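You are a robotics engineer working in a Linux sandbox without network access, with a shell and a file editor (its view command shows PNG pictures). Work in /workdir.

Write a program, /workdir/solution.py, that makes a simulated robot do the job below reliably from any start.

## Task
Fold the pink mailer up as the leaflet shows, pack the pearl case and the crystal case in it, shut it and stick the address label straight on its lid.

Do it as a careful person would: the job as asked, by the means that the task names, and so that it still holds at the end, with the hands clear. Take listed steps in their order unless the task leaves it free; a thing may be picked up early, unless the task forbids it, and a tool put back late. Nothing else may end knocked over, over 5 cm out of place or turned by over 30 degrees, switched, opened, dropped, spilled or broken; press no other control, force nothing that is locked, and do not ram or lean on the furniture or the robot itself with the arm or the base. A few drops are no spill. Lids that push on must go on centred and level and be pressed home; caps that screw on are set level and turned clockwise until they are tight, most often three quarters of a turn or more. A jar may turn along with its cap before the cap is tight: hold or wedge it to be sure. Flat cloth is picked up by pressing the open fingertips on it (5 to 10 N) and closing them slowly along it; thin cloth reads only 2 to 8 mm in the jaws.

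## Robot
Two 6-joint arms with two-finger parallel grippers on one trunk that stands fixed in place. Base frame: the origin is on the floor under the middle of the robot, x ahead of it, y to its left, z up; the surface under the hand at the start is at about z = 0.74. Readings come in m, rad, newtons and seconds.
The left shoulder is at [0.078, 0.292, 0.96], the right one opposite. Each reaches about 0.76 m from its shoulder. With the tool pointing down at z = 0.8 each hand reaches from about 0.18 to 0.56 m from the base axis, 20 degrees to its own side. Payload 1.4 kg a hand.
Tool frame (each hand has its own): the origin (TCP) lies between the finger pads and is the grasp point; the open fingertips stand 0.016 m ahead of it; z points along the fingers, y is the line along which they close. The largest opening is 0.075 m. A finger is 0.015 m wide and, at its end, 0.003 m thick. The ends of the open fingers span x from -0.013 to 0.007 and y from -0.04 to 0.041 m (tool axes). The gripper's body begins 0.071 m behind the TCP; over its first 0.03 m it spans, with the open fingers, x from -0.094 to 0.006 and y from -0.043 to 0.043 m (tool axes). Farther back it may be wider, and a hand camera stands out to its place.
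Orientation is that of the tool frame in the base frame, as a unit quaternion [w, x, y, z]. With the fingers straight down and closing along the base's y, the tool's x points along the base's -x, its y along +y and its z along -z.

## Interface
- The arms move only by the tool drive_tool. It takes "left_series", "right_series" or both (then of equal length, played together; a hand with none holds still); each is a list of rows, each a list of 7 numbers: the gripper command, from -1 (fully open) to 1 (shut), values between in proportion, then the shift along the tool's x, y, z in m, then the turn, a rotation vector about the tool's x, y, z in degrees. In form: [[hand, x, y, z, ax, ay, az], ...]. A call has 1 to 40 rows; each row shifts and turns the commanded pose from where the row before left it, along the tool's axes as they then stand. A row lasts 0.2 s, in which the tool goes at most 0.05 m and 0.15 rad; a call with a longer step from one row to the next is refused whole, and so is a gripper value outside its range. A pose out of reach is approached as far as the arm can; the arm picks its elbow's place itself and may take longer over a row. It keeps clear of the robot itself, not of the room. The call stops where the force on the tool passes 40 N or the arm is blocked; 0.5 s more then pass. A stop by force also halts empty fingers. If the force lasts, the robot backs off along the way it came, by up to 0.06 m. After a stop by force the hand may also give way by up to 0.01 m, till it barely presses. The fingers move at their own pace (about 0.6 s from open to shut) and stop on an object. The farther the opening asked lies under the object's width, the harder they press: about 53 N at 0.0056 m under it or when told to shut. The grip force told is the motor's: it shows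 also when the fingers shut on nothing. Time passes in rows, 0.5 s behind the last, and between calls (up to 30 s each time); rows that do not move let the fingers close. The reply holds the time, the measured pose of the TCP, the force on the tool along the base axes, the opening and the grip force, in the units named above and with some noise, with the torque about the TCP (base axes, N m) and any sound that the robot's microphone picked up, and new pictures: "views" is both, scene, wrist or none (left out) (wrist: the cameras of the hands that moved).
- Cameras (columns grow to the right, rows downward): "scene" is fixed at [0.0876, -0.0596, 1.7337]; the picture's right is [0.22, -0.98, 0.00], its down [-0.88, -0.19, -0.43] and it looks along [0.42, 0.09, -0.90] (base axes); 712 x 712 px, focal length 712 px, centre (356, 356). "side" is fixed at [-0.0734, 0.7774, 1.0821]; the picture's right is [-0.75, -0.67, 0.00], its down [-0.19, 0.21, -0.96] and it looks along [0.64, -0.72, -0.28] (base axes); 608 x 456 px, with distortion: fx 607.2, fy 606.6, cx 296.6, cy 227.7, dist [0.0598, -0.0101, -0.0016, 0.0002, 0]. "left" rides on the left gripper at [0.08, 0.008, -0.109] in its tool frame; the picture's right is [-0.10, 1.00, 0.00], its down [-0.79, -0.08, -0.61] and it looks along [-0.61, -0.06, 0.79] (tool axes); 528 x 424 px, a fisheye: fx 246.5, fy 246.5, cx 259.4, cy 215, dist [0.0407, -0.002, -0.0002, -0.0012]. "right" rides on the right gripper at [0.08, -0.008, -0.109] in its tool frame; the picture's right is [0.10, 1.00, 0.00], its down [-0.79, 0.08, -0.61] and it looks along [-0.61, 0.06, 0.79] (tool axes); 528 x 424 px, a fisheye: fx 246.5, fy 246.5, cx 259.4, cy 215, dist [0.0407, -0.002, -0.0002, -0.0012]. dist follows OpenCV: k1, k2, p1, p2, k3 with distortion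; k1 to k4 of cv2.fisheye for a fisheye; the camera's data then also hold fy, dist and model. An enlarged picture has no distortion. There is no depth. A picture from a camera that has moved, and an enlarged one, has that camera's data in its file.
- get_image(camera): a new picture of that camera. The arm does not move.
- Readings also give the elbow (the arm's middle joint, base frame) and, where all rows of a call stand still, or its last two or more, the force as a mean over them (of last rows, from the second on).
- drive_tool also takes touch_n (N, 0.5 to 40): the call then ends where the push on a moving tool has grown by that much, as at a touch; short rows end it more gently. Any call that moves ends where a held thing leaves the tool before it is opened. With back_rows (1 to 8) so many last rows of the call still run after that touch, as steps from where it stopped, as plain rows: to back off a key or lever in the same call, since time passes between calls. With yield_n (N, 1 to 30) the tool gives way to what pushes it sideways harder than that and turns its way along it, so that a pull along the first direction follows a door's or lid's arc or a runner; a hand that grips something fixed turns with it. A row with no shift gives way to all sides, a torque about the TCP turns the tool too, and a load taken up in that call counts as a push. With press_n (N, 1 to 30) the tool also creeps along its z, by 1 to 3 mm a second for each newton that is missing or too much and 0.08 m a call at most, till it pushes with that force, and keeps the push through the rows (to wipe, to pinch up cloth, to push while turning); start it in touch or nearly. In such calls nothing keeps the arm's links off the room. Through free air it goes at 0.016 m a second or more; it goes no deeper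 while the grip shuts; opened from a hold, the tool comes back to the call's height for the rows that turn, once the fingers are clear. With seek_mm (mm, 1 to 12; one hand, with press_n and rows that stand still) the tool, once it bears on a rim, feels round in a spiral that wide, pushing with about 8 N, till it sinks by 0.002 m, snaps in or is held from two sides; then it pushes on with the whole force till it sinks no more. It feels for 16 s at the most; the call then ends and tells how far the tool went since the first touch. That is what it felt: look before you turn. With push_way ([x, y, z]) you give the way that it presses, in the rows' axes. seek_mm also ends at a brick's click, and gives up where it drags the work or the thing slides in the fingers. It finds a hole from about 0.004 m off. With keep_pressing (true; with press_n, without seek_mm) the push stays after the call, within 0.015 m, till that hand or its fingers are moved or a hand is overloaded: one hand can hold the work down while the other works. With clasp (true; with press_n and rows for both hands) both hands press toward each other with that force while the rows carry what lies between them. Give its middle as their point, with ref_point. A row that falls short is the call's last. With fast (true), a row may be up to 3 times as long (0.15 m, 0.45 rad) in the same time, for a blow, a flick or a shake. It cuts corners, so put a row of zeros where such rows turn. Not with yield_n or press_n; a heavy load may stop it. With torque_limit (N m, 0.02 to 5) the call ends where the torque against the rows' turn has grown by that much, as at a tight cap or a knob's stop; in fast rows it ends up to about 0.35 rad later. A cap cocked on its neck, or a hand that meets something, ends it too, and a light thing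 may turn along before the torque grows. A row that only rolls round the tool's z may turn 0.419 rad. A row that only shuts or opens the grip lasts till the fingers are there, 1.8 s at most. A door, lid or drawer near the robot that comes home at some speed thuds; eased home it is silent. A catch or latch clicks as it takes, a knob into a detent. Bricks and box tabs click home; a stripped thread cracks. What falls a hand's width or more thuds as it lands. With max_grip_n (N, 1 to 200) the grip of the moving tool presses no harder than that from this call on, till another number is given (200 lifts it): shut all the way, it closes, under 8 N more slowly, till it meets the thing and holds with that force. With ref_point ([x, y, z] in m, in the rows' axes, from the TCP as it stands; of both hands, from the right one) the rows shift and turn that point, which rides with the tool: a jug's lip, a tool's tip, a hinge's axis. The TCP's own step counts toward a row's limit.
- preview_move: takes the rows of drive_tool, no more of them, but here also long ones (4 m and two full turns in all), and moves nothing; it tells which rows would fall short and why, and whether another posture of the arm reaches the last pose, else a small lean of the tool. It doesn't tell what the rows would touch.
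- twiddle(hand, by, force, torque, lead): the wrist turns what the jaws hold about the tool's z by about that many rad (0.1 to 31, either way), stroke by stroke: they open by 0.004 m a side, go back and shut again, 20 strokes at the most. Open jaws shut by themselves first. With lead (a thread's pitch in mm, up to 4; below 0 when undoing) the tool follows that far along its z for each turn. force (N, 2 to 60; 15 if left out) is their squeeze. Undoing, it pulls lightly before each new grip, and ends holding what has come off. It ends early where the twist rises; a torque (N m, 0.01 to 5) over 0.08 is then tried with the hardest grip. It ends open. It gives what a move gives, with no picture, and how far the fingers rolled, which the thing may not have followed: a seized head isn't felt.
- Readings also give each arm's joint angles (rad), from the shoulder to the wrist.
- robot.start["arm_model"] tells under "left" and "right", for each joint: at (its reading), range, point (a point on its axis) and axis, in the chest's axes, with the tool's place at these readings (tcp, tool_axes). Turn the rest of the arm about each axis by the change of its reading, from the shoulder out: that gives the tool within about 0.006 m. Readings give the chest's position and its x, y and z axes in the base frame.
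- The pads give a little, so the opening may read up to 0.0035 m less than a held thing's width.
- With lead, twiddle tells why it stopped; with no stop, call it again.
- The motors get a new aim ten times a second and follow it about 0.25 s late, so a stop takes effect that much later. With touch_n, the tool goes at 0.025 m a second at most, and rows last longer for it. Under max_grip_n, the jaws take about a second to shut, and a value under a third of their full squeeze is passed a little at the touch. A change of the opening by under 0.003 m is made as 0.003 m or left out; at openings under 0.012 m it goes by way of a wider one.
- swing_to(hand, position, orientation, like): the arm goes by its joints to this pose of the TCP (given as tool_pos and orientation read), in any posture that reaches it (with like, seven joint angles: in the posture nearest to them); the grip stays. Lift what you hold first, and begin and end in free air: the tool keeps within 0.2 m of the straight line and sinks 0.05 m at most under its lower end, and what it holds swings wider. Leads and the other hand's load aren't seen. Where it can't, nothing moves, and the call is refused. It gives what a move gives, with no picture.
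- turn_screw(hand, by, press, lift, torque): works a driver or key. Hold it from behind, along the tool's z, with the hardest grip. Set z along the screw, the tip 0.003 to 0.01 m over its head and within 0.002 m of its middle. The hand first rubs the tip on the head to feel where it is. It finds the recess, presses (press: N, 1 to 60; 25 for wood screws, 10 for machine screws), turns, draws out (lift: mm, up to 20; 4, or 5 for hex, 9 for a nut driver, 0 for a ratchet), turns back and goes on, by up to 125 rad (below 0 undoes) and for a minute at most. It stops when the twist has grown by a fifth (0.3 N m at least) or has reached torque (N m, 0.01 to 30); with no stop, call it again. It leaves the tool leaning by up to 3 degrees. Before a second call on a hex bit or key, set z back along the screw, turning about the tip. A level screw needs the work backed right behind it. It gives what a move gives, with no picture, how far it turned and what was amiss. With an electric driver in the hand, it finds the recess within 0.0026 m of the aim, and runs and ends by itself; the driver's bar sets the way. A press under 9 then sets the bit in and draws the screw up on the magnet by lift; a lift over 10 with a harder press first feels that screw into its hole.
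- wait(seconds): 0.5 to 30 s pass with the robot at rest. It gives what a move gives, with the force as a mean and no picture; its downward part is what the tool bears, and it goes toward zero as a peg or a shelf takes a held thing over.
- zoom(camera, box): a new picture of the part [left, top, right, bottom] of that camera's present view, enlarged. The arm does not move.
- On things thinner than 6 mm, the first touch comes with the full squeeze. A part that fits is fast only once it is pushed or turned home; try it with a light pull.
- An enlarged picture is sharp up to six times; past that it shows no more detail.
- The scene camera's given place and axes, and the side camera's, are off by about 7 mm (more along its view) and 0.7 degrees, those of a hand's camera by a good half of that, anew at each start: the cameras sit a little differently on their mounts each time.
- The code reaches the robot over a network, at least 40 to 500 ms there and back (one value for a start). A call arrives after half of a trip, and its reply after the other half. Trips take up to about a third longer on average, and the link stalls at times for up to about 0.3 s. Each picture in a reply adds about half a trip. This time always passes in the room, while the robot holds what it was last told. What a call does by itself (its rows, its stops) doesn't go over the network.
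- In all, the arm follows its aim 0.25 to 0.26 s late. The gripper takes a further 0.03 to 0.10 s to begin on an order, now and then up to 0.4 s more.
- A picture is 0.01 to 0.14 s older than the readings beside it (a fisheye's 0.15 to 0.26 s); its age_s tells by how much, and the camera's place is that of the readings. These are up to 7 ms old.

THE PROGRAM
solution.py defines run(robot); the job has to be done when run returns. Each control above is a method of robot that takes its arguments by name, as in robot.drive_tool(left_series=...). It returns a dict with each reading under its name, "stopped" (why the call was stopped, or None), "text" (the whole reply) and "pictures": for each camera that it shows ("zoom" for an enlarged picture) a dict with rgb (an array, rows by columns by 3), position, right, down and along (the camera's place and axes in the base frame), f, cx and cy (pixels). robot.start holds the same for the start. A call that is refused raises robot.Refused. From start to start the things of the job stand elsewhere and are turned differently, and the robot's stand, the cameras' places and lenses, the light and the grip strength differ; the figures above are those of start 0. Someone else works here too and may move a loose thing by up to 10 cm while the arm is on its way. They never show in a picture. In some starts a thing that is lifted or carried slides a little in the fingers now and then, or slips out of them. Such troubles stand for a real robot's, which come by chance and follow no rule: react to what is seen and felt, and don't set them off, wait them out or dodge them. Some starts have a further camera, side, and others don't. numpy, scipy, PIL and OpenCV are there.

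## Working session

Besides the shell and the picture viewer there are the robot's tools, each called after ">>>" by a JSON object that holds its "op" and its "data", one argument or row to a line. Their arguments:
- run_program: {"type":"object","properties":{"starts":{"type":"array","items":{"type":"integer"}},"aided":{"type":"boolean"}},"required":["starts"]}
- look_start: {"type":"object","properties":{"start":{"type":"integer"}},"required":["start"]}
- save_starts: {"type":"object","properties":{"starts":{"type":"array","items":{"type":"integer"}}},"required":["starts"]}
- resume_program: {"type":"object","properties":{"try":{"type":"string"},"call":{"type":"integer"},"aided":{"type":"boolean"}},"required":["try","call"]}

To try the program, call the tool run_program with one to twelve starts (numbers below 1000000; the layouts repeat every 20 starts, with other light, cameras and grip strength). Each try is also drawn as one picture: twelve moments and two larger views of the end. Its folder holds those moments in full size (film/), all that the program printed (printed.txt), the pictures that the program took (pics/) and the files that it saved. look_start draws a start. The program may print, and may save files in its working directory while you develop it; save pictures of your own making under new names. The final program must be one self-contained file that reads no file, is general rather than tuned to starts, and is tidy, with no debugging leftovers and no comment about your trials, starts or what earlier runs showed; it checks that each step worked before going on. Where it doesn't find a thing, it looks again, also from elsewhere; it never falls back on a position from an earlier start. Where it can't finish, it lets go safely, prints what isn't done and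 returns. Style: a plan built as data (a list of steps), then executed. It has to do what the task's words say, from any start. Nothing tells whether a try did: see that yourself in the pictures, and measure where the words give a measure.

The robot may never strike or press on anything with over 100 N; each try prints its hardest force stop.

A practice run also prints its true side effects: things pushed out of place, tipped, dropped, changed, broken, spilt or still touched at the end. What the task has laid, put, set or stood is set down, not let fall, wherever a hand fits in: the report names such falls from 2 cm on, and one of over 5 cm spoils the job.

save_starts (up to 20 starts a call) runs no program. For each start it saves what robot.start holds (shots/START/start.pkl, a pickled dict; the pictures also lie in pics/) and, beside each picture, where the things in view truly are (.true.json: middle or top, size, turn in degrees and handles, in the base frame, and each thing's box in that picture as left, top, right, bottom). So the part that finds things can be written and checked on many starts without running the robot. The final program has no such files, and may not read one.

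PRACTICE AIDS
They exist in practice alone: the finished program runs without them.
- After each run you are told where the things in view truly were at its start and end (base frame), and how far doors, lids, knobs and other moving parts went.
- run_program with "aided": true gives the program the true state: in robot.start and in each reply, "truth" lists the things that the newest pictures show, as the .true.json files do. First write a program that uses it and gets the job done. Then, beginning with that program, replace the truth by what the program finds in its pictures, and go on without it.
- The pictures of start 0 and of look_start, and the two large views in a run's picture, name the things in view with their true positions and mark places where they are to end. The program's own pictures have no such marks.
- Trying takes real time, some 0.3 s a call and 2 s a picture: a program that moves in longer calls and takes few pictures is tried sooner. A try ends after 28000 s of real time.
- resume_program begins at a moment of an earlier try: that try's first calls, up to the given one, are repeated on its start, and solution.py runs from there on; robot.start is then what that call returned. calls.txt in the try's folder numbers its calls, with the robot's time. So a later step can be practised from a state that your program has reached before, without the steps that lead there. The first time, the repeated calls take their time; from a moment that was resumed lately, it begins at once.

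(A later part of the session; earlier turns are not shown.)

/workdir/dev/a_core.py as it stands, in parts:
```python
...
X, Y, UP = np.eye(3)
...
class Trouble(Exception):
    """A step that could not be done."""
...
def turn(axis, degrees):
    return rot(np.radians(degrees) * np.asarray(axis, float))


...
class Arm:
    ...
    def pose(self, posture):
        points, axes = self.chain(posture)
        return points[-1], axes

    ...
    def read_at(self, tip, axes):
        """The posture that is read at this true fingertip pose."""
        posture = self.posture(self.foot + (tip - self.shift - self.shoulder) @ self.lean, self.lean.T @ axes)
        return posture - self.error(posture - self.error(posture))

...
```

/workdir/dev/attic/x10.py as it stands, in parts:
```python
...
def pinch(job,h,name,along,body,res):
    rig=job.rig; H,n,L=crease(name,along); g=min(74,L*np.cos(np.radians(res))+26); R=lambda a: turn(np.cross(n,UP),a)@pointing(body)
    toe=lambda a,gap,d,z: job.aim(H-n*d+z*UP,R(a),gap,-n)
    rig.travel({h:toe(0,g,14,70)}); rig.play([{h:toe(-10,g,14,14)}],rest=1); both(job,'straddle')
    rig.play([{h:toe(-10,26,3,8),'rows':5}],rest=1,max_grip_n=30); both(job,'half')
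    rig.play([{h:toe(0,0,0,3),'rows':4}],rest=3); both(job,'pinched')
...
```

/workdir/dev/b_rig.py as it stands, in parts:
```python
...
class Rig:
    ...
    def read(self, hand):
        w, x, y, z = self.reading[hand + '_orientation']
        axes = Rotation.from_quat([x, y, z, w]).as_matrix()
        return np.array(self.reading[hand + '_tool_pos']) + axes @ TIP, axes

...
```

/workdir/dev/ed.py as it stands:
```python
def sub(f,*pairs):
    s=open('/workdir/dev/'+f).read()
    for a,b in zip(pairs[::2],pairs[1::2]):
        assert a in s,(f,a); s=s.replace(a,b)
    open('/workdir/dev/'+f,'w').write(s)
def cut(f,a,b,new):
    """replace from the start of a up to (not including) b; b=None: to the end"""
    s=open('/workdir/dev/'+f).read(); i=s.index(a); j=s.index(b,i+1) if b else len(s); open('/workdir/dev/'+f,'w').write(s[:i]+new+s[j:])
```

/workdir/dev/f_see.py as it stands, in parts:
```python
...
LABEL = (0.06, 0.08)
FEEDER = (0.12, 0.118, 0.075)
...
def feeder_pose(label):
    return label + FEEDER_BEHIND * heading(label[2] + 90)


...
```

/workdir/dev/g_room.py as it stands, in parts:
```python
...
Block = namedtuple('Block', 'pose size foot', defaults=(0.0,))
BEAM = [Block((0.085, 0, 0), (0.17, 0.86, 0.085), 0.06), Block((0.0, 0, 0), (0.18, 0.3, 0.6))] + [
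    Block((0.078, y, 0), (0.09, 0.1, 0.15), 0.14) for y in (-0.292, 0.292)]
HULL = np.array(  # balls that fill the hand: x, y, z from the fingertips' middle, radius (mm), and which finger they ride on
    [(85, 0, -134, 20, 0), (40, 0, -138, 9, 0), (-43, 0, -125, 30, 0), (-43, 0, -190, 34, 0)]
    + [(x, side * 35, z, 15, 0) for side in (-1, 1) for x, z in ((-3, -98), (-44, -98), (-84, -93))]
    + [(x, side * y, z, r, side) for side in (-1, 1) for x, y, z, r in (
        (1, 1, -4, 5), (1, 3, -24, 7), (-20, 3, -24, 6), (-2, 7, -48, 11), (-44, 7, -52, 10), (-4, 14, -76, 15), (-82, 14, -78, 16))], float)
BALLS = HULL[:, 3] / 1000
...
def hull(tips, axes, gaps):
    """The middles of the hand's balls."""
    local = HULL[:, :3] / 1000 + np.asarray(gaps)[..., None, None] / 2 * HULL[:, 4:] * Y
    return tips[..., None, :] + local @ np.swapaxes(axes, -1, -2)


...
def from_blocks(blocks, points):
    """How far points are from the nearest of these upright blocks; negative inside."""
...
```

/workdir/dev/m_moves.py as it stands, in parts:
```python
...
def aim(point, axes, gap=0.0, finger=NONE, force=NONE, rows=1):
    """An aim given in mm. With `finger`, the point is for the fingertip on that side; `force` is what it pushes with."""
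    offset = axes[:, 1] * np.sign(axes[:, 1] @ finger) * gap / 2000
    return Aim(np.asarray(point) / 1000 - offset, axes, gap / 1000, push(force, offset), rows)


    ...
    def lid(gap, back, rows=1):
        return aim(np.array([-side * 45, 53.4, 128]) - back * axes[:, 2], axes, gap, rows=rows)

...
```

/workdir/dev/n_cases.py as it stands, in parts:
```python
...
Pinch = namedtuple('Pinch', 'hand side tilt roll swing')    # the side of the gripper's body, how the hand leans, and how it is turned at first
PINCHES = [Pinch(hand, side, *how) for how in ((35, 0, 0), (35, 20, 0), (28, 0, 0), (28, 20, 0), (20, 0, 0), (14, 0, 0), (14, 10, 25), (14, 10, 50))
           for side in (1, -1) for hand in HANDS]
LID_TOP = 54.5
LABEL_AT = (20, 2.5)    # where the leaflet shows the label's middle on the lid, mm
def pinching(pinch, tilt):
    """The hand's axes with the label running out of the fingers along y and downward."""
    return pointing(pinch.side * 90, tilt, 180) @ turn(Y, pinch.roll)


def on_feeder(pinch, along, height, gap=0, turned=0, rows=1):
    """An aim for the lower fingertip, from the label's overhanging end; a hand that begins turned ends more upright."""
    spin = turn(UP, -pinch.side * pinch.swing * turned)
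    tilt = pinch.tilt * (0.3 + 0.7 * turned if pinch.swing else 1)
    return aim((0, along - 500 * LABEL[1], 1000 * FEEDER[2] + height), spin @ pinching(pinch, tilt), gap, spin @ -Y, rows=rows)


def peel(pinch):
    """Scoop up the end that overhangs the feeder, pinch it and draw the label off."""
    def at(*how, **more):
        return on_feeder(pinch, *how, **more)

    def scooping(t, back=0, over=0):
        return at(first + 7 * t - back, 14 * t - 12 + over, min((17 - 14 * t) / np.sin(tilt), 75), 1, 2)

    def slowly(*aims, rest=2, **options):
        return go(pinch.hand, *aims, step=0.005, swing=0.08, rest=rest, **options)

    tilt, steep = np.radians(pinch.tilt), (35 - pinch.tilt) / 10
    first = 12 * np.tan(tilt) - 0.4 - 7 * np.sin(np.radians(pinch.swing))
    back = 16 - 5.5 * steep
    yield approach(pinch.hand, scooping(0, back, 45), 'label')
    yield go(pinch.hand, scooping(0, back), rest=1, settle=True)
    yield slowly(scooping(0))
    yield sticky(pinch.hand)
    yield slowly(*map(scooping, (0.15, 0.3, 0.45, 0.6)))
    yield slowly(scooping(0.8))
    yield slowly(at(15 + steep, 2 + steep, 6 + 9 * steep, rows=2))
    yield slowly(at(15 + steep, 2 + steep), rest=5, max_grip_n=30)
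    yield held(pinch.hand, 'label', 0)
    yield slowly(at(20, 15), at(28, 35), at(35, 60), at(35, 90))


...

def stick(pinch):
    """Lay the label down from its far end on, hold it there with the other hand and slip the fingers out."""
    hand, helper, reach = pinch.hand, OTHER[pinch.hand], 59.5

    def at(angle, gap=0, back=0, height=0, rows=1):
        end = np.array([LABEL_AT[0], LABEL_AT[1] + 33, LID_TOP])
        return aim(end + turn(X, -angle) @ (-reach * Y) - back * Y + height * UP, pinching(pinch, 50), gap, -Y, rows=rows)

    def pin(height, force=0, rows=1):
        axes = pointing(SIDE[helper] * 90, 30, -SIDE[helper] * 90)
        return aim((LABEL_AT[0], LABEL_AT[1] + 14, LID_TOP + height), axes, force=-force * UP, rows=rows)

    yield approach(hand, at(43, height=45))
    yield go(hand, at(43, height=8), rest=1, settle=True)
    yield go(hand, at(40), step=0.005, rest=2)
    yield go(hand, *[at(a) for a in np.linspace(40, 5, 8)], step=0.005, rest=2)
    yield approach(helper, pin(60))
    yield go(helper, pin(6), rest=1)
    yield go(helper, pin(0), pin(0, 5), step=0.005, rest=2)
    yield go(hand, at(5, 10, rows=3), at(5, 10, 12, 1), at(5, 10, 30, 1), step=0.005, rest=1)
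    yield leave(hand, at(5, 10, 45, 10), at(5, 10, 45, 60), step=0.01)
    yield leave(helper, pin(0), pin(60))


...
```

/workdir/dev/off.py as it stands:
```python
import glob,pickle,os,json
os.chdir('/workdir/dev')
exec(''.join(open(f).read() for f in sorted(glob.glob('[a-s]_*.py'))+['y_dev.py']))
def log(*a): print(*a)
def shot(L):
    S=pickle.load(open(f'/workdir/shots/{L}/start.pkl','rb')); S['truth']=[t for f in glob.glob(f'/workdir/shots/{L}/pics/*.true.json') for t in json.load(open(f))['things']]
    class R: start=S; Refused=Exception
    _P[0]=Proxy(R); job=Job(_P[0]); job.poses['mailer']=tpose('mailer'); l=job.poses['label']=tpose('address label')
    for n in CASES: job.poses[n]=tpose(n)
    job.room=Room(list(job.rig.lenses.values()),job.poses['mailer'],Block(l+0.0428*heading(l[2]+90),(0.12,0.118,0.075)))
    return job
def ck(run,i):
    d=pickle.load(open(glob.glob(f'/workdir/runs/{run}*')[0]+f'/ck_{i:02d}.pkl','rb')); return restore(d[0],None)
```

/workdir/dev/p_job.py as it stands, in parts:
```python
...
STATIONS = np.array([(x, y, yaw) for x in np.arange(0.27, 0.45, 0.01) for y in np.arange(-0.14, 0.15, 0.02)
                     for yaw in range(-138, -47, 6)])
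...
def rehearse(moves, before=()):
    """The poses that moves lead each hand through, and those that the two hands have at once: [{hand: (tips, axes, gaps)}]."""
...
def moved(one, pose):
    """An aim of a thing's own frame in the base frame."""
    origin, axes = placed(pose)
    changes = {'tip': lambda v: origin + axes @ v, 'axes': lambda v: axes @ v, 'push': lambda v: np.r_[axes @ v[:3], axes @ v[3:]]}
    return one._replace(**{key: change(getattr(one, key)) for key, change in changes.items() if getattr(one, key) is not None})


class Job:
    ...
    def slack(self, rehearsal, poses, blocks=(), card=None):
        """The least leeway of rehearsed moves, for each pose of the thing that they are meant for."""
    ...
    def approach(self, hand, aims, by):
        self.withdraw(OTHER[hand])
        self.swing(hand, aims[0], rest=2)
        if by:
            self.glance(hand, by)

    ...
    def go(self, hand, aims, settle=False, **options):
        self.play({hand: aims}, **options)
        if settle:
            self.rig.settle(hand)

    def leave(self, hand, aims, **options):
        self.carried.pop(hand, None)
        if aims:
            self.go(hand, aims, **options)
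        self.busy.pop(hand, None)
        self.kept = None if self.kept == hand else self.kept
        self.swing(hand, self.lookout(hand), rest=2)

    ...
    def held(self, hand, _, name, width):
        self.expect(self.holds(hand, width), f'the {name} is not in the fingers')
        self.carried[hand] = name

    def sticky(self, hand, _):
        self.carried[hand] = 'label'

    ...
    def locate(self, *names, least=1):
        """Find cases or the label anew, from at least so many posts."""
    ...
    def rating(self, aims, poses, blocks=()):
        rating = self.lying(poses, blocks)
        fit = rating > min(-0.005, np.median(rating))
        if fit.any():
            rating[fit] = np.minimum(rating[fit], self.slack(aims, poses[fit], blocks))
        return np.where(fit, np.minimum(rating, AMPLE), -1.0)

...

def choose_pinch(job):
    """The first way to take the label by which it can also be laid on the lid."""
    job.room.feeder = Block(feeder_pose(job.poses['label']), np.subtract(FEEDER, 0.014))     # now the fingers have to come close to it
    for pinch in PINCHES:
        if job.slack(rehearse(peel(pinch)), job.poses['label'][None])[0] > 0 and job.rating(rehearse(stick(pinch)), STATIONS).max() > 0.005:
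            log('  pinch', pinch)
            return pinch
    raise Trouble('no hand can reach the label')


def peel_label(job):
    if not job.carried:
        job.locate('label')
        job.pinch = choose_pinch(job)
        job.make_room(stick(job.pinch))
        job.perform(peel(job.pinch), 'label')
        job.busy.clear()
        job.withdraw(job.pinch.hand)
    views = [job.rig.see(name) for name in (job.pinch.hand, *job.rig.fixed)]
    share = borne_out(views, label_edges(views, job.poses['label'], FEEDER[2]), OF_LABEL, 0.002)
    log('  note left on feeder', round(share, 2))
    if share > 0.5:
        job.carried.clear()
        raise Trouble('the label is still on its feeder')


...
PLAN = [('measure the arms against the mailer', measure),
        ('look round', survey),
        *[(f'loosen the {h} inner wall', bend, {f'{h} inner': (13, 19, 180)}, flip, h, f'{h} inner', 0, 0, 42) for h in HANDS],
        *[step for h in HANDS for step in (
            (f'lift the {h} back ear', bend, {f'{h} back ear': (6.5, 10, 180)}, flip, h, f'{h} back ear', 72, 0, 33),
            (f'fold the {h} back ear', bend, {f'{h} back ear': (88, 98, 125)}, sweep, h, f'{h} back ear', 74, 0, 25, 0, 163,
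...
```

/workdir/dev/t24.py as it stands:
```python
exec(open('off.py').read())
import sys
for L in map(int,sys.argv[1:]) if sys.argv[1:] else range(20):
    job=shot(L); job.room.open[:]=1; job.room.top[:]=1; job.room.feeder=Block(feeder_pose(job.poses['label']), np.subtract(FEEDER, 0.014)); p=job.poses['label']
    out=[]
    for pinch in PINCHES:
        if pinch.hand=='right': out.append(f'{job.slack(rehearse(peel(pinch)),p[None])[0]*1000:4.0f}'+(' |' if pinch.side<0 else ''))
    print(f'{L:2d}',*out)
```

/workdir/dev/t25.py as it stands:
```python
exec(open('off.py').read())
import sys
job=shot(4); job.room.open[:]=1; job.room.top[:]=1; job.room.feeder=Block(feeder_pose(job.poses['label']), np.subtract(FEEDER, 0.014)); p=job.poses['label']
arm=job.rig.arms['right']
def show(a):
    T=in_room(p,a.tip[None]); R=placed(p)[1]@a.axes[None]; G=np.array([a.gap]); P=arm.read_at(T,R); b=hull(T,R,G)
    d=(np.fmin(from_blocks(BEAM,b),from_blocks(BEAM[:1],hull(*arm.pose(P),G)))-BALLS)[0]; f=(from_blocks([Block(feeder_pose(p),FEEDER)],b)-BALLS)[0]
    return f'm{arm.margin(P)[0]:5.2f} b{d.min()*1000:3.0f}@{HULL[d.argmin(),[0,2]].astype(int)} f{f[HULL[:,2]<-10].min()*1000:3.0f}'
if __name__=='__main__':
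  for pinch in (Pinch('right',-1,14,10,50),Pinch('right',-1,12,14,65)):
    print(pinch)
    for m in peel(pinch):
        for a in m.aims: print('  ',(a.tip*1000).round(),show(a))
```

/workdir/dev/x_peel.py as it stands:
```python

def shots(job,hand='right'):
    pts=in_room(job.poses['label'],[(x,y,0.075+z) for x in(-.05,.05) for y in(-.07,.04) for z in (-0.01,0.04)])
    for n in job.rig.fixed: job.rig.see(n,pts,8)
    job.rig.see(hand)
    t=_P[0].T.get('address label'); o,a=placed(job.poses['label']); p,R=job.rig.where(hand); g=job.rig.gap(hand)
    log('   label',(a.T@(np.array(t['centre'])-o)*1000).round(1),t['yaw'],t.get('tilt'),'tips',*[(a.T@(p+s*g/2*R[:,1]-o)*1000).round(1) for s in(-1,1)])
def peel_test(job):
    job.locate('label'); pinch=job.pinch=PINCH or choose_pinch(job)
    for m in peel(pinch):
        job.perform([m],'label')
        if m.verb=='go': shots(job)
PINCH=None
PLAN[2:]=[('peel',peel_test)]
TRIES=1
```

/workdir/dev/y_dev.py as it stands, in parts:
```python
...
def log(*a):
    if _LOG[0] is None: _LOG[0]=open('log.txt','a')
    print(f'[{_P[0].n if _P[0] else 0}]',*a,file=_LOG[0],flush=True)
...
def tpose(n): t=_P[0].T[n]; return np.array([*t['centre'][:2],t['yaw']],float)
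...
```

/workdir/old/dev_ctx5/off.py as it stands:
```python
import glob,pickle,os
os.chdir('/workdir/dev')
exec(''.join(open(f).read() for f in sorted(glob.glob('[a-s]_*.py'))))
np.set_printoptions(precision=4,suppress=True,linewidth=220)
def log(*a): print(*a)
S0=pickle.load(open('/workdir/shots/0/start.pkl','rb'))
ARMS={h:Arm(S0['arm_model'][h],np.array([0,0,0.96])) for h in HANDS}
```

View /workdir/view/m.png

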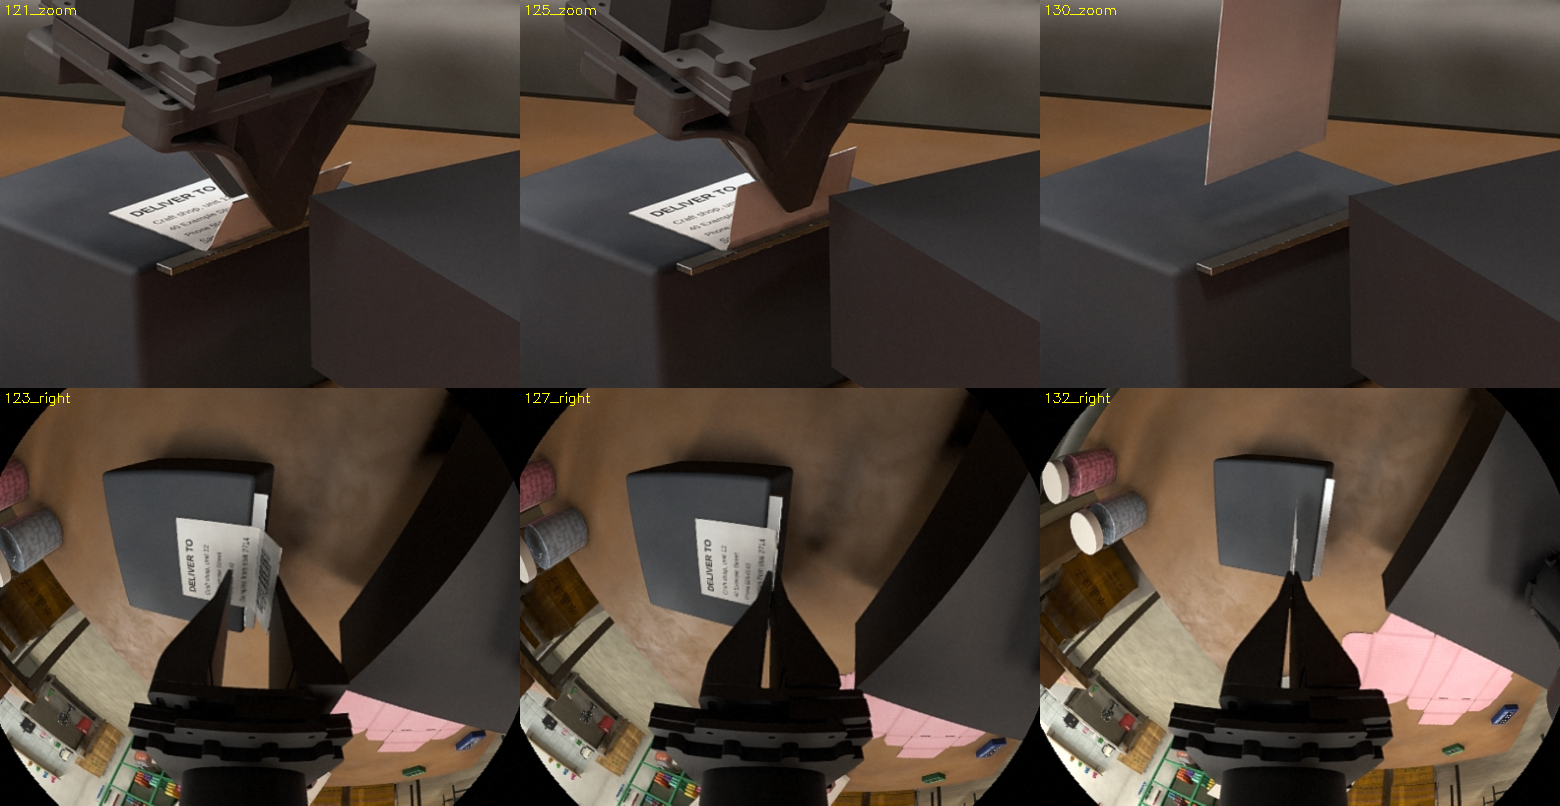

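>>> {"op": "resume_program", "data": {
  "try": "083_start30",
  "call": 69,
  "aided": true
}}

```text
start 30: the program ran to its end; ended at 119 s after 37 calls; force stops 0; side effects: parcel label is still touched; picture: runs/094_start30/film.png
truly, at the start (base frame, m): pink mailer middle [0.218, -0.041, 0.741], turned -108.0 degrees; pearl case middle [0.41, 0.276, 0.748], turned -79.0 degrees; pink mailer inside top [0.222, -0.042, 0.742], turned -108.0 degrees; crystal case middle [0.423, 0.144, 0.748], turned 33.0 degrees; address label middle [0.294, -0.4, 0.815], turned -73.0 degrees; pink mailer right lid wing middle [0.338, -0.187, 0.741], turned to 0.0 degrees (shut 90.0, open 0.0); pink mailer left inner wall middle [0.273, 0.13, 0.741], turned to 0.0 degrees (shut 90.0, open 0.0); pink mailer left wall top middle [0.264, 0.102, 0.741], turned to 0.0 degrees (shut 90.0, open 0.0); pink mailer left outer wall middle [0.254, 0.073, 0.741], turned to -0.0 degrees (shut 90.0, open 0.0); pink mailer right back ear middle [0.258, -0.171, 0.741], turned to 0.0 degrees (shut 90.0, open 0.0); pink mailer left back ear middle [0.326, 0.042, 0.741], turned to 0.0 degrees (shut 90.0, open 0.0); pink mailer lid middle [0.368, -0.089, 0.741], turned to -0.0 degrees (shut 90.0, open 0.0); pink mailer tuck flap middle [0.439, -0.112, 0.741], turned to -0.0 degrees (shut 90.0, open 0.0); pink mailer back wall middle [0.294, -0.065, 0.741], turned to -0.0 degrees (shut 90.0, open 0.0); pink mailer left front ear middle [0.178, 0.09, 0.741], turned to -0.0 degrees (shut 90.0, open 0.0); pink mailer left lid wing middle [0.4, 0.008, 0.741], turned to 0.0 degrees (shut 90.0, open 0.0)
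truly, at the end (base frame, m): pink mailer middle [0.218, -0.041, 0.741], turned -108.0 degrees; pearl case middle [0.41, 0.276, 0.748], turned -79.0 degrees; pink mailer inside top [0.222, -0.042, 0.742], turned -108.0 degrees; crystal case middle [0.423, 0.144, 0.748], turned 33.0 degrees; address label middle [0.301, -0.399, 0.886], turned -73.0 degrees; label feeder middle [0.335, -0.388, 0.777], turned -73.0 degrees; pink mailer left inner wall middle [0.273, 0.13, 0.741], turned to 0.0 degrees (shut 90.0, open 0.0); pink mailer left wall top middle [0.264, 0.102, 0.741], turned to 0.0 degrees (shut 90.0, open 0.0); pink mailer left outer wall middle [0.254, 0.073, 0.741], turned to -0.0 degrees (shut 90.0, open 0.0); pink mailer left back ear middle [0.326, 0.042, 0.741], turned to 0.0 degrees (shut 90.0, open 0.0); pink mailer left front ear middle [0.178, 0.09, 0.741], turned to -0.0 degrees (shut 90.0, open 0.0); pink mailer right lid wing middle [0.338, -0.187, 0.741], turned to 0.0 degrees (shut 90.0, open 0.0); pink mailer right inner wall middle [0.163, -0.211, 0.741], turned to 0.0 degrees (shut 90.0, open 0.0); pink mailer right back ear middle [0.258, -0.171, 0.741], turned to 0.0 degrees (shut 90.0, open 0.0); pink mailer left lid wing middle [0.4, 0.008, 0.741], turned to 0.0 degrees (shut 90.0, open 0.0); pink mailer right wall top middle [0.172, -0.183, 0.741], turned to 0.0 degrees (shut 90.0, open 0.0)
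truly, parts that move: pink mailer right lid wing turns from 90 (shut) to 0 (open) degrees: 0 at the start, 0 to 0 on the way, 0 at the end; pink mailer left inner wall turns from 90 (shut) to 0 (open) degrees: 0 at the start, 0 to 0 on the way, 0 at the end; pink mailer left wall top turns from 90 (shut) to 0 (open) degrees: 0 at the start, 0 to 0 on the way, 0 at the end; pink mailer left outer wall turns from 90 (shut) to 0 (open) degrees: -0 at the start, -0 to -0 on the way, -0 at the end; pink mailer right back ear turns from 90 (shut) to 0 (open) degrees: 0 at the start, 0 to 0 on the way, 0 at the end; pink mailer left back ear turns from 90 (shut) to 0 (open) degrees: 0 at the start, 0 to 0 on the way, 0 at the end; pink mailer lid turns from 90 (shut) to 0 (open) degrees: -0 at the start, -0 to -0 on the way, -0 at the end; pink mailer tuck flap turns from 90 (shut) to 0 (open) degrees: -0 at the start, -0 to -0 on the way, -0 at the end
```

```bash
cd /workdir/dev; W=220 ./lg 094 | grep -v "^\[[0-9]*\]     \." | head -40; P=$(ls /workdir/runs/094_start30/pics | grep right.png | tail -5 | cut -d_ -f1 | tr '\n' ' '); echo $P; Q=$(for p in $P; do echo $((10#$p-2)); done); ./mont 094 5 310 $Q $P
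```

```text
/workdir/runs/094_start30
[69] === step 2 peel cpu 0
[74]   at label n4 e-2,3,-0.1 q0.89
[74]   pinch Pinch(hand='right', side=-1, tilt=35, roll=20, swing=0)
[77]   gR 1.9,-1.8,0.0 q0.83
[82]    label [ 2.9  0.8 75. ] -73.0 0 tips [ -0.4 -48.1  62.8] [ -0.4 -24.1  79.6]
[86]    label [ 2.9  0.8 75. ] -73.0 0 tips [ -0.3 -33.2  62.4] [-0.4 -9.2 79.2]
[90]    label [ 3.2  1.7 80. ] -73.0 0 tips [  0.4 -29.   68.8] [  0.3 -16.2  77.6]
[94]    label [ 3.5  2.7 83. ] -73.0 0 tips [  0.2 -25.7  74.1] [  0.2 -17.7  79.8]
[98]    label [ 3.8  3.7 84. ] -73.0 0 tips [ -0.4 -23.9  76.7] [ -0.4 -19.3  80. ]
[102]    label [ 3.4  5.9 86. ] -73.0 0 tips [ -0.1 -19.4  80.9] [ -0.1 -19.   81.1]
[106]    label [  4.    7.8 146. ] -73.0 57 tips [ -0.3  -4.  163.7] [ -0.3  -3.7 163.9]
[106] END OK
104 108 113 117 122
/workdir/runs/094_start30 10
```

View /workdir/view/m.png

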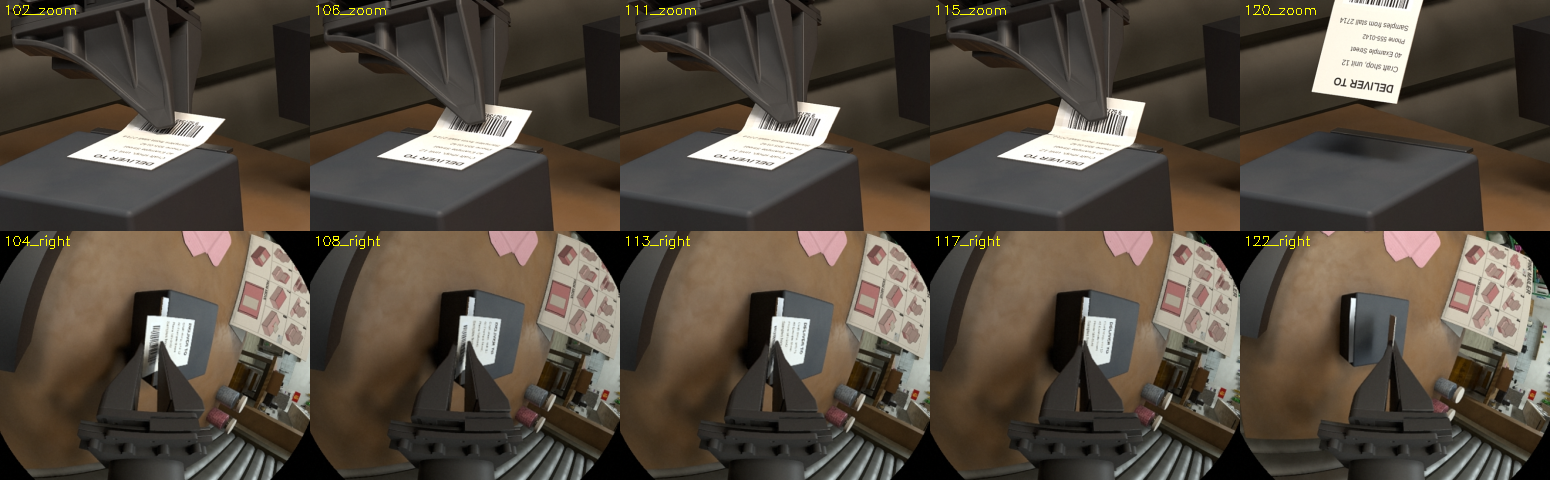

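```bash
cd /workdir/dev; python3 - <<'E'
import sys; sys.path.insert(0,'/workdir/dev')
from ed import *
cut('n_cases.py',"def on_feeder(","def stick(pinch):",'''def on_feeder(pinch, along, height, gap=0, turned=0, beyond=0, rows=1):
    """An aim for the lower fingertip, from the label's overhanging end; `beyond` draws it back along the fingers."""
    spin = turn(UP, -pinch.side * pinch.swing * turned)
    point = np.array([0, along - 500 * LABEL[1], 1000 * FEEDER[2] + height]) + beyond * turn(X, pinch.tilt) @ UP
    return aim(point, spin @ pinching(pinch, pinch.tilt), gap, spin @ -Y, rows=rows)


def peel(pinch):
    """Scoop up the end that overhangs the feeder, pinch it and draw the label off."""
    def scooping(t, back=0, over=0):
        return on_feeder(pinch, first + 7 * t - back, 14 * t - 12 + over, min((17 - 14 * t) / np.sin(tilt), 75), 1, rows=2)

    def slowly(*aims, rest=2, **options):
        return go(pinch.hand, *aims, step=0.005, swing=0.08, rest=rest, **options)

    tilt, back = np.radians(pinch.tilt), pinch.tilt / 2 - 3
    first = 12 * np.tan(tilt) - 0.4 - 7 * np.sin(np.radians(abs(pinch.swing)))
    yield approach(pinch.hand, scooping(0, back, 45), 'label')
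    yield go(pinch.hand, scooping(0, back), rest=1, settle=True)
    yield slowly(scooping(0))
    yield sticky(pinch.hand)
    yield slowly(*map(scooping, (0.15, 0.3, 0.45, 0.6, 0.8)), on_feeder(pinch, 16, 4, 16, 0.7))
    yield slowly(on_feeder(pinch, *PEELING[0], 12, beyond=9))
    yield slowly(on_feeder(pinch, *PEELING[0], beyond=9), rest=5, max_grip_n=30)
    yield held(pinch.hand, 'label', 0)
    yield slowly(*[on_feeder(pinch, *place, beyond=9) for place in PEELING])


def put_back(pinch):
    down = [on_feeder(pinch, *place, beyond=9) for place in PEELING[::-1]]
    yield approach(pinch.hand, down[0], None)
    yield leave(pinch.hand, *down, on_feeder(pinch, *PEELING[0], 10, beyond=9, rows=4), on_feeder(pinch, *PEELING[0], 10, beyond=50), step=0.005)


''')
sub('n_cases.py',"LID_TOP = 54.5","PEELING = [(26.7, 0), (28, 8), (32, 16), (40, 25), (46, 45), (46, 80)]    # the way of the bend behind the label's end: along, up\nLID_TOP = 54.5","OTHER[pinch.hand], 59.5","OTHER[pinch.hand], 56")
E
cat > t28.py <<'E'
exec(open('off.py').read())
job=shot(4); job.room.open[:]=1; job.room.top[:]=1; job.room.feeder=Block(feeder_pose(job.poses['label']), np.subtract(FEEDER, 0.014)); p=job.poses['label']
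for side in (1,-1):
  for swing in (-75,-60,-45,-30,0,30,45,60,75):
    best=max((job.slack(rehearse(peel(Pinch('right',side,t,r,swing))),p[None])[0],t,r) for t in (10,14,18) for r in (-30,-20,-10,0,10,20,30))
    print(side,swing,f'{best[0]*1000:.0f}',best[1:])
E
python3 t28.py
```

```text
1 -75 -77 (18, 30)
1 -60 -78 (10, 30)
1 -45 -61 (10, 20)
1 -30 -42 (10, 0)
1 0 -13 (10, -20)
1 30 -11 (10, 10)
1 45 -11 (10, 10)
1 60 -9 (10, 0)
1 75 -11 (10, 10)
-1 -75 -45 (10, 10)
-1 -60 -35 (10, 0)
-1 -45 -24 (10, -10)
-1 -30 -13 (10, -20)
-1 0 -10 (10, 30)
-1 30 0 (10, 30)
-1 45 2 (10, 10)
-1 60 0 (10, 30)
-1 75 0 (10, 30)
```

```bash
cd /workdir/dev; sed -i "s/for pinch in (Pinch('right',-1,14,10,50),Pinch('right',-1,12,14,65)):/for pinch in (Pinch('right',-1,10,10,45),Pinch('right',-1,13,16,50)):/" t25.py; python3 t25.py
```

```text
Pinch(hand='right', side=-1, tilt=10, roll=10, swing=45)
   [-26. -19. 115.] m 0.61 b 13@[  85 -134] f 49
   [-26. -19.  70.] m 0.55 b  7@[ -4 -76] f 12
   [-26. -17.  70.] m 0.56 b  9@[ -4 -76] f 10
   [-26. -16.  72.] m 0.57 b 10@[ -4 -76] f 11
   [-26. -15.  74.] m 0.57 b 11@[ -4 -76] f 11
   [-21. -19.  75.] m 0.57 b 12@[ -4 -76] f 12
   [-17. -22.  76.] m 0.57 b 11@[  85 -134] f 13
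   [-12. -26.  77.] m 0.57 b  7@[  85 -134] f 15
   [ -4. -17.  80.] m 0.57 b 20@[ -3 -98] f 17
   [-0. -9. 85.] m 0.45 b 13@[-84 -93] f 23
   [  0. -15.  84.] m 0.43 b  8@[-84 -93] f 23
   [  0. -15.  84.] m 0.43 b  8@[-84 -93] f 23
   [  0. -14.  92.] m 0.45 b 13@[-84 -93] f 30
   [  0. -10. 100.] m 0.48 b 21@[-84 -93] f 38
   [  0.  -2. 109.] m 0.52 b 33@[-84 -93] f 47
   [  0.   4. 129.] m 0.59 b 52@[-84 -93] f 67
   [  0.   4. 164.] m 0.49 b 59@[ -3 -98] f102
Pinch(hand='right', side=-1, tilt=13, roll=16, swing=50)
   [-28. -23. 116.] m 0.53 b 16@[  85 -134] f 46
   [-28. -23.  71.] m 0.63 b 13@[ -4 -76] f 10
   [-28. -20.  71.] m 0.64 b 16@[ -4 -76] f  6
   [-25. -21.  73.] m 0.65 b 17@[ -4 -76] f  6
   [-21. -23.  74.] m 0.65 b 16@[  85 -134] f  7
   [-18. -25.  75.] m 0.65 b 15@[  85 -134] f  8
   [-14. -27.  76.] m 0.66 b 13@[  85 -134] f  9
   [-10. -29.  77.] m 0.66 b 12@[  85 -134] f 11
   [ -4. -18.  81.] m 0.64 b 22@[ -3 -98] f 14
   [-0. -9. 85.] m 0.46 b  7@[-44 -98] f 20
   [  0. -15.  84.] m 0.45 b  1@[-44 -98] f 20
   [  0. -15.  84.] m 0.45 b  1@[-44 -98] f 20
   [  0. -14.  92.] m 0.47 b  6@[-84 -93] f 28
   [  0. -10. 100.] m 0.50 b 13@[-84 -93] f 35
   [  0.  -2. 109.] m 0.53 b 24@[-84 -93] f 44
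   [  0.   4. 129.] m 0.60 b 41@[-84 -93] f 64
   [  0.   4. 164.] m 0.49 b 57@[ -3 -98] f 99
```

```bash
cd /workdir/dev; python3 - <<'E'
import sys; sys.path.insert(0,'/workdir/dev')
from ed import *
cut('n_cases.py',"def on_feeder(","def peel(pinch):",'''def on_feeder(pinch, along, height, gap=0, turned=0, beyond=0, rows=1):
    """An aim for the lower fingertip, from the label's overhanging end; `beyond` draws it back along the fingers."""
    spin, tilt = turn(UP, -pinch.side * pinch.swing * turned), pinch.tilt - pinch.swing / 7 * (1 - turned)
    point = np.array([0, along - 500 * LABEL[1], 1000 * FEEDER[2] + height]) + beyond * turn(X, tilt) @ UP
    return aim(point, spin @ pinching(pinch, tilt), gap, spin @ -Y, rows=rows)


''')
sub('n_cases.py',"((35, 0, 0), (35, 20, 0), (28, 0, 0), (28, 20, 0), (20, 0, 0), (14, 0, 0), (14, 10, 25), (14, 10, 50))","((35, 0, 0), (35, 20, 0), (28, 0, 0), (28, 20, 0), (20, 0, 0), (13, 0, 0), (13, 14, 25), (13, 14, 50))","np.radians(abs(pinch.swing))","np.radians(pinch.swing)")
E
python3 t24.py; ./bld -r 083_start24 2 x_peel.py
```

```text
 0   13  -15 |   13   13 |   13  -13 |   13   13 |   13   -8 |   13   -4 |   13   13 |  -31   13 |
 1   13   13 |   13   13 |   13   13 |   13   13 |   13   13 |   13   13 |   13   13 |   13 -260 |
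 2  -33  -33 |  -39  -31 |  -23  -23 |  -30  -19 |  -13   -9 |    1    3 |    4   13 |   13   13 |
 3   13   13 |   13   13 |   13   13 |   13   13 |   13   13 |   13   13 |   13   13 |  -51   13 |
 4  -69  -48 |  -60  -45 |  -44  -41 |  -50  -37 |  -34  -31 |  -30  -20 |  -18   -8 |  -14    2 |
 5   13   13 |   13   13 |   13   13 |   13   13 |   13   13 |   13   13 |   13   13 |   13   13 |
 6   13   13 |   13   13 |   13   13 |   13   13 |   13   13 |   13   13 |  -21   13 | -260   13 |
 7 -135   13 |  -72   13 | -126   13 |  -73   10 | -114   13 | -105   13 |  -75  -37 |  -72  -86 |
 8   12   13 |   13   13 |   12   13 |   13   13 |   13   13 |   13   13 |   13 -260 |   13 -260 |
 9  -11    5 |    8    8 |   13   13 |   13   13 |   13   13 |   13   13 |   13   13 |   13   13 |
10 -153   -7 |  -48   13 | -120    3 |  -23   13 |  -87   13 |  -67   13 |   -4   13 |    2   13 |
11    1   13 |   13   13 |   13   13 |   13   13 |   13   13 |   13   13 |   13   13 |   13   13 |
12 -110   13 |  -23   13 |  -93   13 |  -18   13 |  -74   13 |  -61   13 |  -14   13 |  -11   13 |
13  -56   13 |  -12 -260 |  -54   13 |  -15 -260 |  -50   13 |  -46 -260 |  -21 -260 |  -20 -260 |
14   13   13 |   13   13 |   13   13 |   13   13 |   13   13 |   13   13 |   13   13 |   13   13 |
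15    3   13 |   13   13 |    3   13 |   13   13 |    5   13 |    7   13 |   13 -260 |   13 -260 |
16   13   13 |   13   13 |   13   13 |   13   13 |   13   13 |   13   13 |   13   13 |   13   13 |
17   13   13 |   13   13 |   13   13 |   13   13 |   13   13 |   13   13 |   13   13 |   13   13 |
18   13    2 |   13   13 |   13    4 |   13   13 |   13    8 |   13   11 |   13   13 |  -13   13 |
19   13   13 |   13   13 |   13   13 |   13   13 |   13   13 |   13   13 |   13   13 |   13   13 |
resume: try 083_start24 call 71
built 158750
```

```bash
cd /workdir/dev; python3 - <<'E'
import sys; sys.path.insert(0,'/workdir/dev')
from ed import *
cut('p_job.py',"def choose_pinch(job):","def peel_label(job):",'''def choose_pinch(job):
    """The first of the roomiest ways to take the label by which it can also be laid on the lid."""
    job.room.feeder = Block(feeder_pose(job.poses['label']), np.subtract(FEEDER, 0.014))     # now the fingers have to come close to it
    rooms = {pinch: min(job.slack(rehearse(peel(pinch)), job.poses['label'][None])[0], 0.005) for pinch in PINCHES}
    for pinch in sorted(rooms, key=rooms.get, reverse=True):
        if rooms[pinch] > -0.005 and job.rating(rehearse(stick(pinch)), STATIONS).max() > 0.005:
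            log('  pinch', pinch, rooms[pinch])
            return pinch
    raise Trouble('no hand can reach the label')


''')
E
./bld -r 083_start24 2 x_peel.py
```

```text
resume: try 083_start24 call 71
built 158888
```

>>> {"op": "resume_program", "data": {
  "try": "083_start24",
  "call": 71,
  "aided": true
}}

```text
start 24: the program ran to its end; ended at 107 s after 12 calls; force stops 0; side effects: none; picture: runs/095_start24/film.png
truly, at the start (base frame, m): pink mailer middle [0.337, 0.062, 0.741], turned -176.0 degrees; pearl case middle [0.447, 0.237, 0.748], turned -33.0 degrees; pink mailer inside top [0.338, 0.058, 0.742], turned -176.0 degrees; crystal case middle [0.293, 0.25, 0.748], turned -67.0 degrees; address label middle [0.241, -0.32, 0.815], turned -83.0 degrees; pink mailer right lid wing middle [0.247, -0.104, 0.741], turned to 0.0 degrees (shut 90.0, open 0.0); pink mailer right back ear middle [0.232, -0.024, 0.741], turned to 0.0 degrees (shut 90.0, open 0.0); pink mailer lid middle [0.349, -0.095, 0.741], turned to -0.0 degrees (shut 90.0, open 0.0); pink mailer back wall middle [0.343, -0.017, 0.741], turned to -0.0 degrees (shut 90.0, open 0.0); pink mailer right outer wall middle [0.218, 0.054, 0.741], turned to -0.0 degrees (shut 90.0, open 0.0); pink mailer tuck flap middle [0.354, -0.169, 0.741], turned to -0.0 degrees (shut 90.0, open 0.0); pink mailer right wall top middle [0.188, 0.051, 0.741], turned to 0.0 degrees (shut 90.0, open 0.0); pink mailer right inner wall middle [0.159, 0.049, 0.741], turned to 0.0 degrees (shut 90.0, open 0.0); pink mailer front wall middle [0.332, 0.141, 0.741], turned to 0.0 degrees (shut 90.0, open 0.0); pink mailer left lid wing middle [0.451, -0.089, 0.741], turned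 to 0.0 degrees (shut 90.0, open 0.0); pink mailer left front ear middle [0.443, 0.148, 0.741], turned to -0.0 degrees (shut 90.0, open 0.0)
truly, at the end (base frame, m): pink mailer middle [0.337, 0.062, 0.741], turned -176.0 degrees; pearl case middle [0.447, 0.237, 0.748], turned -33.0 degrees; pink mailer inside top [0.338, 0.058, 0.742], turned -176.0 degrees; crystal case middle [0.293, 0.25, 0.748], turned -67.0 degrees; address label middle [0.241, -0.32, 0.815], turned -83.0 degrees; pink mailer tuck flap middle [0.354, -0.169, 0.741], turned to -0.0 degrees (shut 90.0, open 0.0); pink mailer lid middle [0.349, -0.095, 0.741], turned to -0.0 degrees (shut 90.0, open 0.0); pink mailer left lid wing middle [0.451, -0.089, 0.741], turned to 0.0 degrees (shut 90.0, open 0.0); label feeder middle [0.284, -0.315, 0.777], turned -83.0 degrees; pink mailer front wall middle [0.332, 0.141, 0.741], turned to 0.0 degrees (shut 90.0, open 0.0); pink mailer right lid wing middle [0.247, -0.104, 0.741], turned to 0.0 degrees (shut 90.0, open 0.0); pink mailer back wall middle [0.343, -0.017, 0.741], turned to -0.0 degrees (shut 90.0, open 0.0); pink mailer left back ear middle [0.455, -0.007, 0.741], turned to 0.0 degrees (shut 90.0, open 0.0); pink mailer right front ear middle [0.22, 0.132, 0.741], turned to -0.0 degrees (shut 90.0, open 0.0); pink mailer left front ear middle [0.443, 0.148, 0.741], turned to -0.0 degrees (shut 90.0, open 0.0); pink mailer right back ear middle [0.232, -0.024, 0.741], turned to 0.0 degrees (shut 90.0, open 0.0)
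truly, parts that move: pink mailer right lid wing turns from 90 (shut) to 0 (open) degrees: 0 at the start, 0 to 0 on the way, 0 at the end; pink mailer right back ear turns from 90 (shut) to 0 (open) degrees: 0 at the start, 0 to 0 on the way, 0 at the end; pink mailer lid turns from 90 (shut) to 0 (open) degrees: -0 at the start, -0 to -0 on the way, -0 at the end; pink mailer back wall turns from 90 (shut) to 0 (open) degrees: -0 at the start, -0 to -0 on the way, -0 at the end; pink mailer right outer wall turns from 90 (shut) to 0 (open) degrees: -0 at the start, -0 to -0 on the way, -0 at the end; pink mailer tuck flap turns from 90 (shut) to 0 (open) degrees: -0 at the start, -0 to -0 on the way, -0 at the end; pink mailer right wall top turns from 90 (shut) to 0 (open) degrees: 0 at the start, 0 to 0 on the way, 0 at the end; pink mailer right inner wall turns from 90 (shut) to 0 (open) degrees: 0 at the start, 0 to 0 on the way, 0 at the end
```

```bash
cd /workdir/dev; W=260 ./lg 095 | head -40; ls /workdir/runs/095_start24/pics | grep png | tr '\n' ' '
```

```text
/workdir/runs/095_start24
[71] === step 2 peel cpu 0
[76]   at label n4 e-1,3,-1.2 q0.83
[76]   pinch Pinch(hand='right', side=-1, tilt=13, roll=14, swing=50) -0.0005331873132689673
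[79]   gR 3.1,-3.0,0.0 q0.80
[80]   !! ["right hand out of reach, approached as far as the arm can: row 1 (row 1: the arm would meet the robot's body; short by 0.013 m and 0.0 rad)"]
[80]     . r R 145,340,107 e 0,0,0 F -0.0,-0.6,0.7 g75  | box 0,-1,1 -0 t0 
[80]   TROUBLE a pose lies out of the right arm's reach
[80] GIVEN UP
083_zoom.png 085_left.png 086_right.png 087_side.png 088_scene.png 092_right.png 
```

```bash
cd /workdir/dev; cat > x_prev.py <<'E'

def preview(job,hand,aims):
    rig=job.rig; keep=rig.command[hand],rig.aim[hand]
    rows=rig.rows(hand,aims); rig.command[hand],rig.aim[hand]=keep
    return rig.robot.preview_move(**{hand+'_series':rows})['text']
def prev_test(job):
    job.locate('label'); job.poses['label']=p=tpose('address label'); job.room.feeder=Block(feeder_pose(p), np.subtract(FEEDER, 0.014))
    first=True
    for how in HOW:
        pinch=Pinch('right',*how); aims=[moved(a,p) for m in peel(pinch) for a in m.aims]
        key=[aims[0]._replace(tip=aims[0].tip+[0.08,0,0.03])]+[aims[i] for i in (0,1,2,5,7,8,10,13)]
        t=preview(job,'right',key)
        if first: log(t[:900]); first=False
        log(how,f'{job.slack(rehearse(peel(pinch)),p[None])[0]*1000:.0f}',[(r,w[:22],s) for r,w,s in re.findall(r'row (\d+): (.*?); short by ([\d.]+) m',t)] or t[:80])
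HOW=[(-1,13,14,50),(-1,13,24,50),(-1,10,24,35),(-1,8,24,60),(-1,13,30,70),(-1,6,0,0),(1,6,0,0),(1,6,-20,0),(-1,6,-20,0),(1,10,10,45),(1,10,0,60),(-1,20,20,80)]
PLAN[2:]=[('peel',prev_test)]
TRIES=1
E
./bld -r 083_start24 2 x_prev.py
```

```text
resume: try 083_start24 call 71
built 159221
```

>>> {"op": "resume_program", "data": {
  "try": "083_start24",
  "call": 71,
  "aided": true
}}

```text
start 24: the program ran to its end; ended at 95 s after 17 calls; force stops 0; side effects: none; picture: runs/096_start24/film.png
truly, at the start (base frame, m): pink mailer middle [0.337, 0.062, 0.741], turned -176.0 degrees; pearl case middle [0.447, 0.237, 0.748], turned -33.0 degrees; pink mailer inside top [0.338, 0.058, 0.742], turned -176.0 degrees; crystal case middle [0.293, 0.25, 0.748], turned -67.0 degrees; address label middle [0.241, -0.32, 0.815], turned -83.0 degrees; pink mailer right lid wing middle [0.247, -0.104, 0.741], turned to 0.0 degrees (shut 90.0, open 0.0); pink mailer right back ear middle [0.232, -0.024, 0.741], turned to 0.0 degrees (shut 90.0, open 0.0); pink mailer lid middle [0.349, -0.095, 0.741], turned to -0.0 degrees (shut 90.0, open 0.0); pink mailer back wall middle [0.343, -0.017, 0.741], turned to -0.0 degrees (shut 90.0, open 0.0); pink mailer right outer wall middle [0.218, 0.054, 0.741], turned to -0.0 degrees (shut 90.0, open 0.0); pink mailer tuck flap middle [0.354, -0.169, 0.741], turned to -0.0 degrees (shut 90.0, open 0.0); pink mailer right wall top middle [0.188, 0.051, 0.741], turned to 0.0 degrees (shut 90.0, open 0.0); pink mailer right inner wall middle [0.159, 0.049, 0.741], turned to 0.0 degrees (shut 90.0, open 0.0); pink mailer front wall middle [0.332, 0.141, 0.741], turned to 0.0 degrees (shut 90.0, open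 0.0); pink mailer left lid wing middle [0.451, -0.089, 0.741], turned to 0.0 degrees (shut 90.0, open 0.0); pink mailer left front ear middle [0.443, 0.148, 0.741], turned to -0.0 degrees (shut 90.0, open 0.0)
truly, at the end (base frame, m): pink mailer middle [0.337, 0.062, 0.741], turned -176.0 degrees; pearl case middle [0.447, 0.237, 0.748], turned -33.0 degrees; pink mailer inside top [0.338, 0.058, 0.742], turned -176.0 degrees; crystal case middle [0.293, 0.25, 0.748], turned -67.0 degrees; address label middle [0.241, -0.32, 0.815], turned -83.0 degrees; label feeder middle [0.284, -0.315, 0.777], turned -83.0 degrees; pink mailer tuck flap middle [0.354, -0.169, 0.741], turned to -0.0 degrees (shut 90.0, open 0.0); pink mailer front wall middle [0.332, 0.141, 0.741], turned to 0.0 degrees (shut 90.0, open 0.0); pink mailer left front ear middle [0.443, 0.148, 0.741], turned to -0.0 degrees (shut 90.0, open 0.0); pink mailer lid middle [0.349, -0.095, 0.741], turned to -0.0 degrees (shut 90.0, open 0.0); pink mailer right front ear middle [0.22, 0.132, 0.741], turned to -0.0 degrees (shut 90.0, open 0.0); pink mailer right lid wing middle [0.247, -0.104, 0.741], turned to 0.0 degrees (shut 90.0, open 0.0); pink mailer left lid wing middle [0.451, -0.089, 0.741], turned to 0.0 degrees (shut 90.0, open 0.0); pink mailer left outer wall middle [0.457, 0.071, 0.741], turned to -0.0 degrees (shut 90.0, open 0.0); pink mailer left wall top middle [0.487, 0.073, 0.741], turned to 0.0 degrees (shut 90.0, open 0.0); pink mailer back wall middle [0.343, -0.017, 0.741], turned to -0.0 degrees (shut 90.0, open 0.0)
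truly, parts that move: pink mailer right lid wing turns from 90 (shut) to 0 (open) degrees: 0 at the start, 0 to 0 on the way, 0 at the end; pink mailer right back ear turns from 90 (shut) to 0 (open) degrees: 0 at the start, 0 to 0 on the way, 0 at the end; pink mailer lid turns from 90 (shut) to 0 (open) degrees: -0 at the start, -0 to -0 on the way, -0 at the end; pink mailer back wall turns from 90 (shut) to 0 (open) degrees: -0 at the start, -0 to -0 on the way, -0 at the end; pink mailer right outer wall turns from 90 (shut) to 0 (open) degrees: -0 at the start, -0 to -0 on the way, -0 at the end; pink mailer tuck flap turns from 90 (shut) to 0 (open) degrees: -0 at the start, -0 to -0 on the way, -0 at the end; pink mailer right wall top turns from 90 (shut) to 0 (open) degrees: 0 at the start, 0 to 0 on the way, 0 at the end; pink mailer right inner wall turns from 90 (shut) to 0 (open) degrees: 0 at the start, 0 to 0 on the way, 0 at the end
```

```bash
cd /workdir/dev; W=300 ./lg 096 | head -40
```

```text
/workdir/runs/096_start24
[71] === step 2 peel cpu 0
[76]   at label n4 e-1,3,-1.2 q0.83
[77] right hand would fall short: row 3, 4, 5, 6, 7 (row 3: the arm would meet the robot's body; short by 0.031 m and 0.0 rad; another posture of the arm reaches the last pose)
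[77] (-1, 13, 14, 50) 1 [('3', 'the arm would meet the', '0.031')]
[78] (-1, 13, 24, 50) -3 every row is in reach
[79] (-1, 10, 24, 35) -1 every row is in reach
[80] (-1, 8, 24, 60) 7 every row is in reach
[81] (-1, 13, 30, 70) 0 every row is in reach
[82] (-1, 6, 0, 0) -13 every row is in reach
[83] (1, 6, 0, 0) -23 every row is in reach
[84] (1, 6, -20, 0) -11 every row is in reach
[85] (-1, 6, -20, 0) -14 every row is in reach
[86] (1, 10, 10, 45) -8 every row is in reach
[87] (1, 10, 0, 60) -11 every row is in reach
[88] (-1, 20, 20, 80) -4 [('8', 'the arm would meet the', '0.002')]
[88] END OK
```

```bash
cd /workdir/dev; python3 - <<'E'
import sys; sys.path.insert(0,'/workdir/dev')
from ed import *
cut('x_prev.py',"HOW=[","PLAN[2:]","HOW=[(s,t,r,0) for s in (1,-1) for r in (0,-15) for t in (7,10,13,16,20)]\n")
sub('x_prev.py',"        if first: log(t[:900]); first=False\n","""        a=key[2]; arm=job.rig.arms['right']; P=arm.read_at(a.tip,a.axes); G=np.array(a.gap)
        d1=from_blocks(BEAM[:1],hull(a.tip,a.axes,G))-BALLS; d2=from_blocks(BEAM[:1],hull(*arm.pose(P),G))-BALLS
        log(f'   true {d1.min()*1000:.0f}@{HULL[d1.argmin(),:3]} read {d2.min()*1000:.0f}@{HULL[d2.argmin(),:3]}')
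""")
E
./bld -r 083_start24 2 x_prev.py
```

```text
resume: try 083_start24 call 71
built 159411
```

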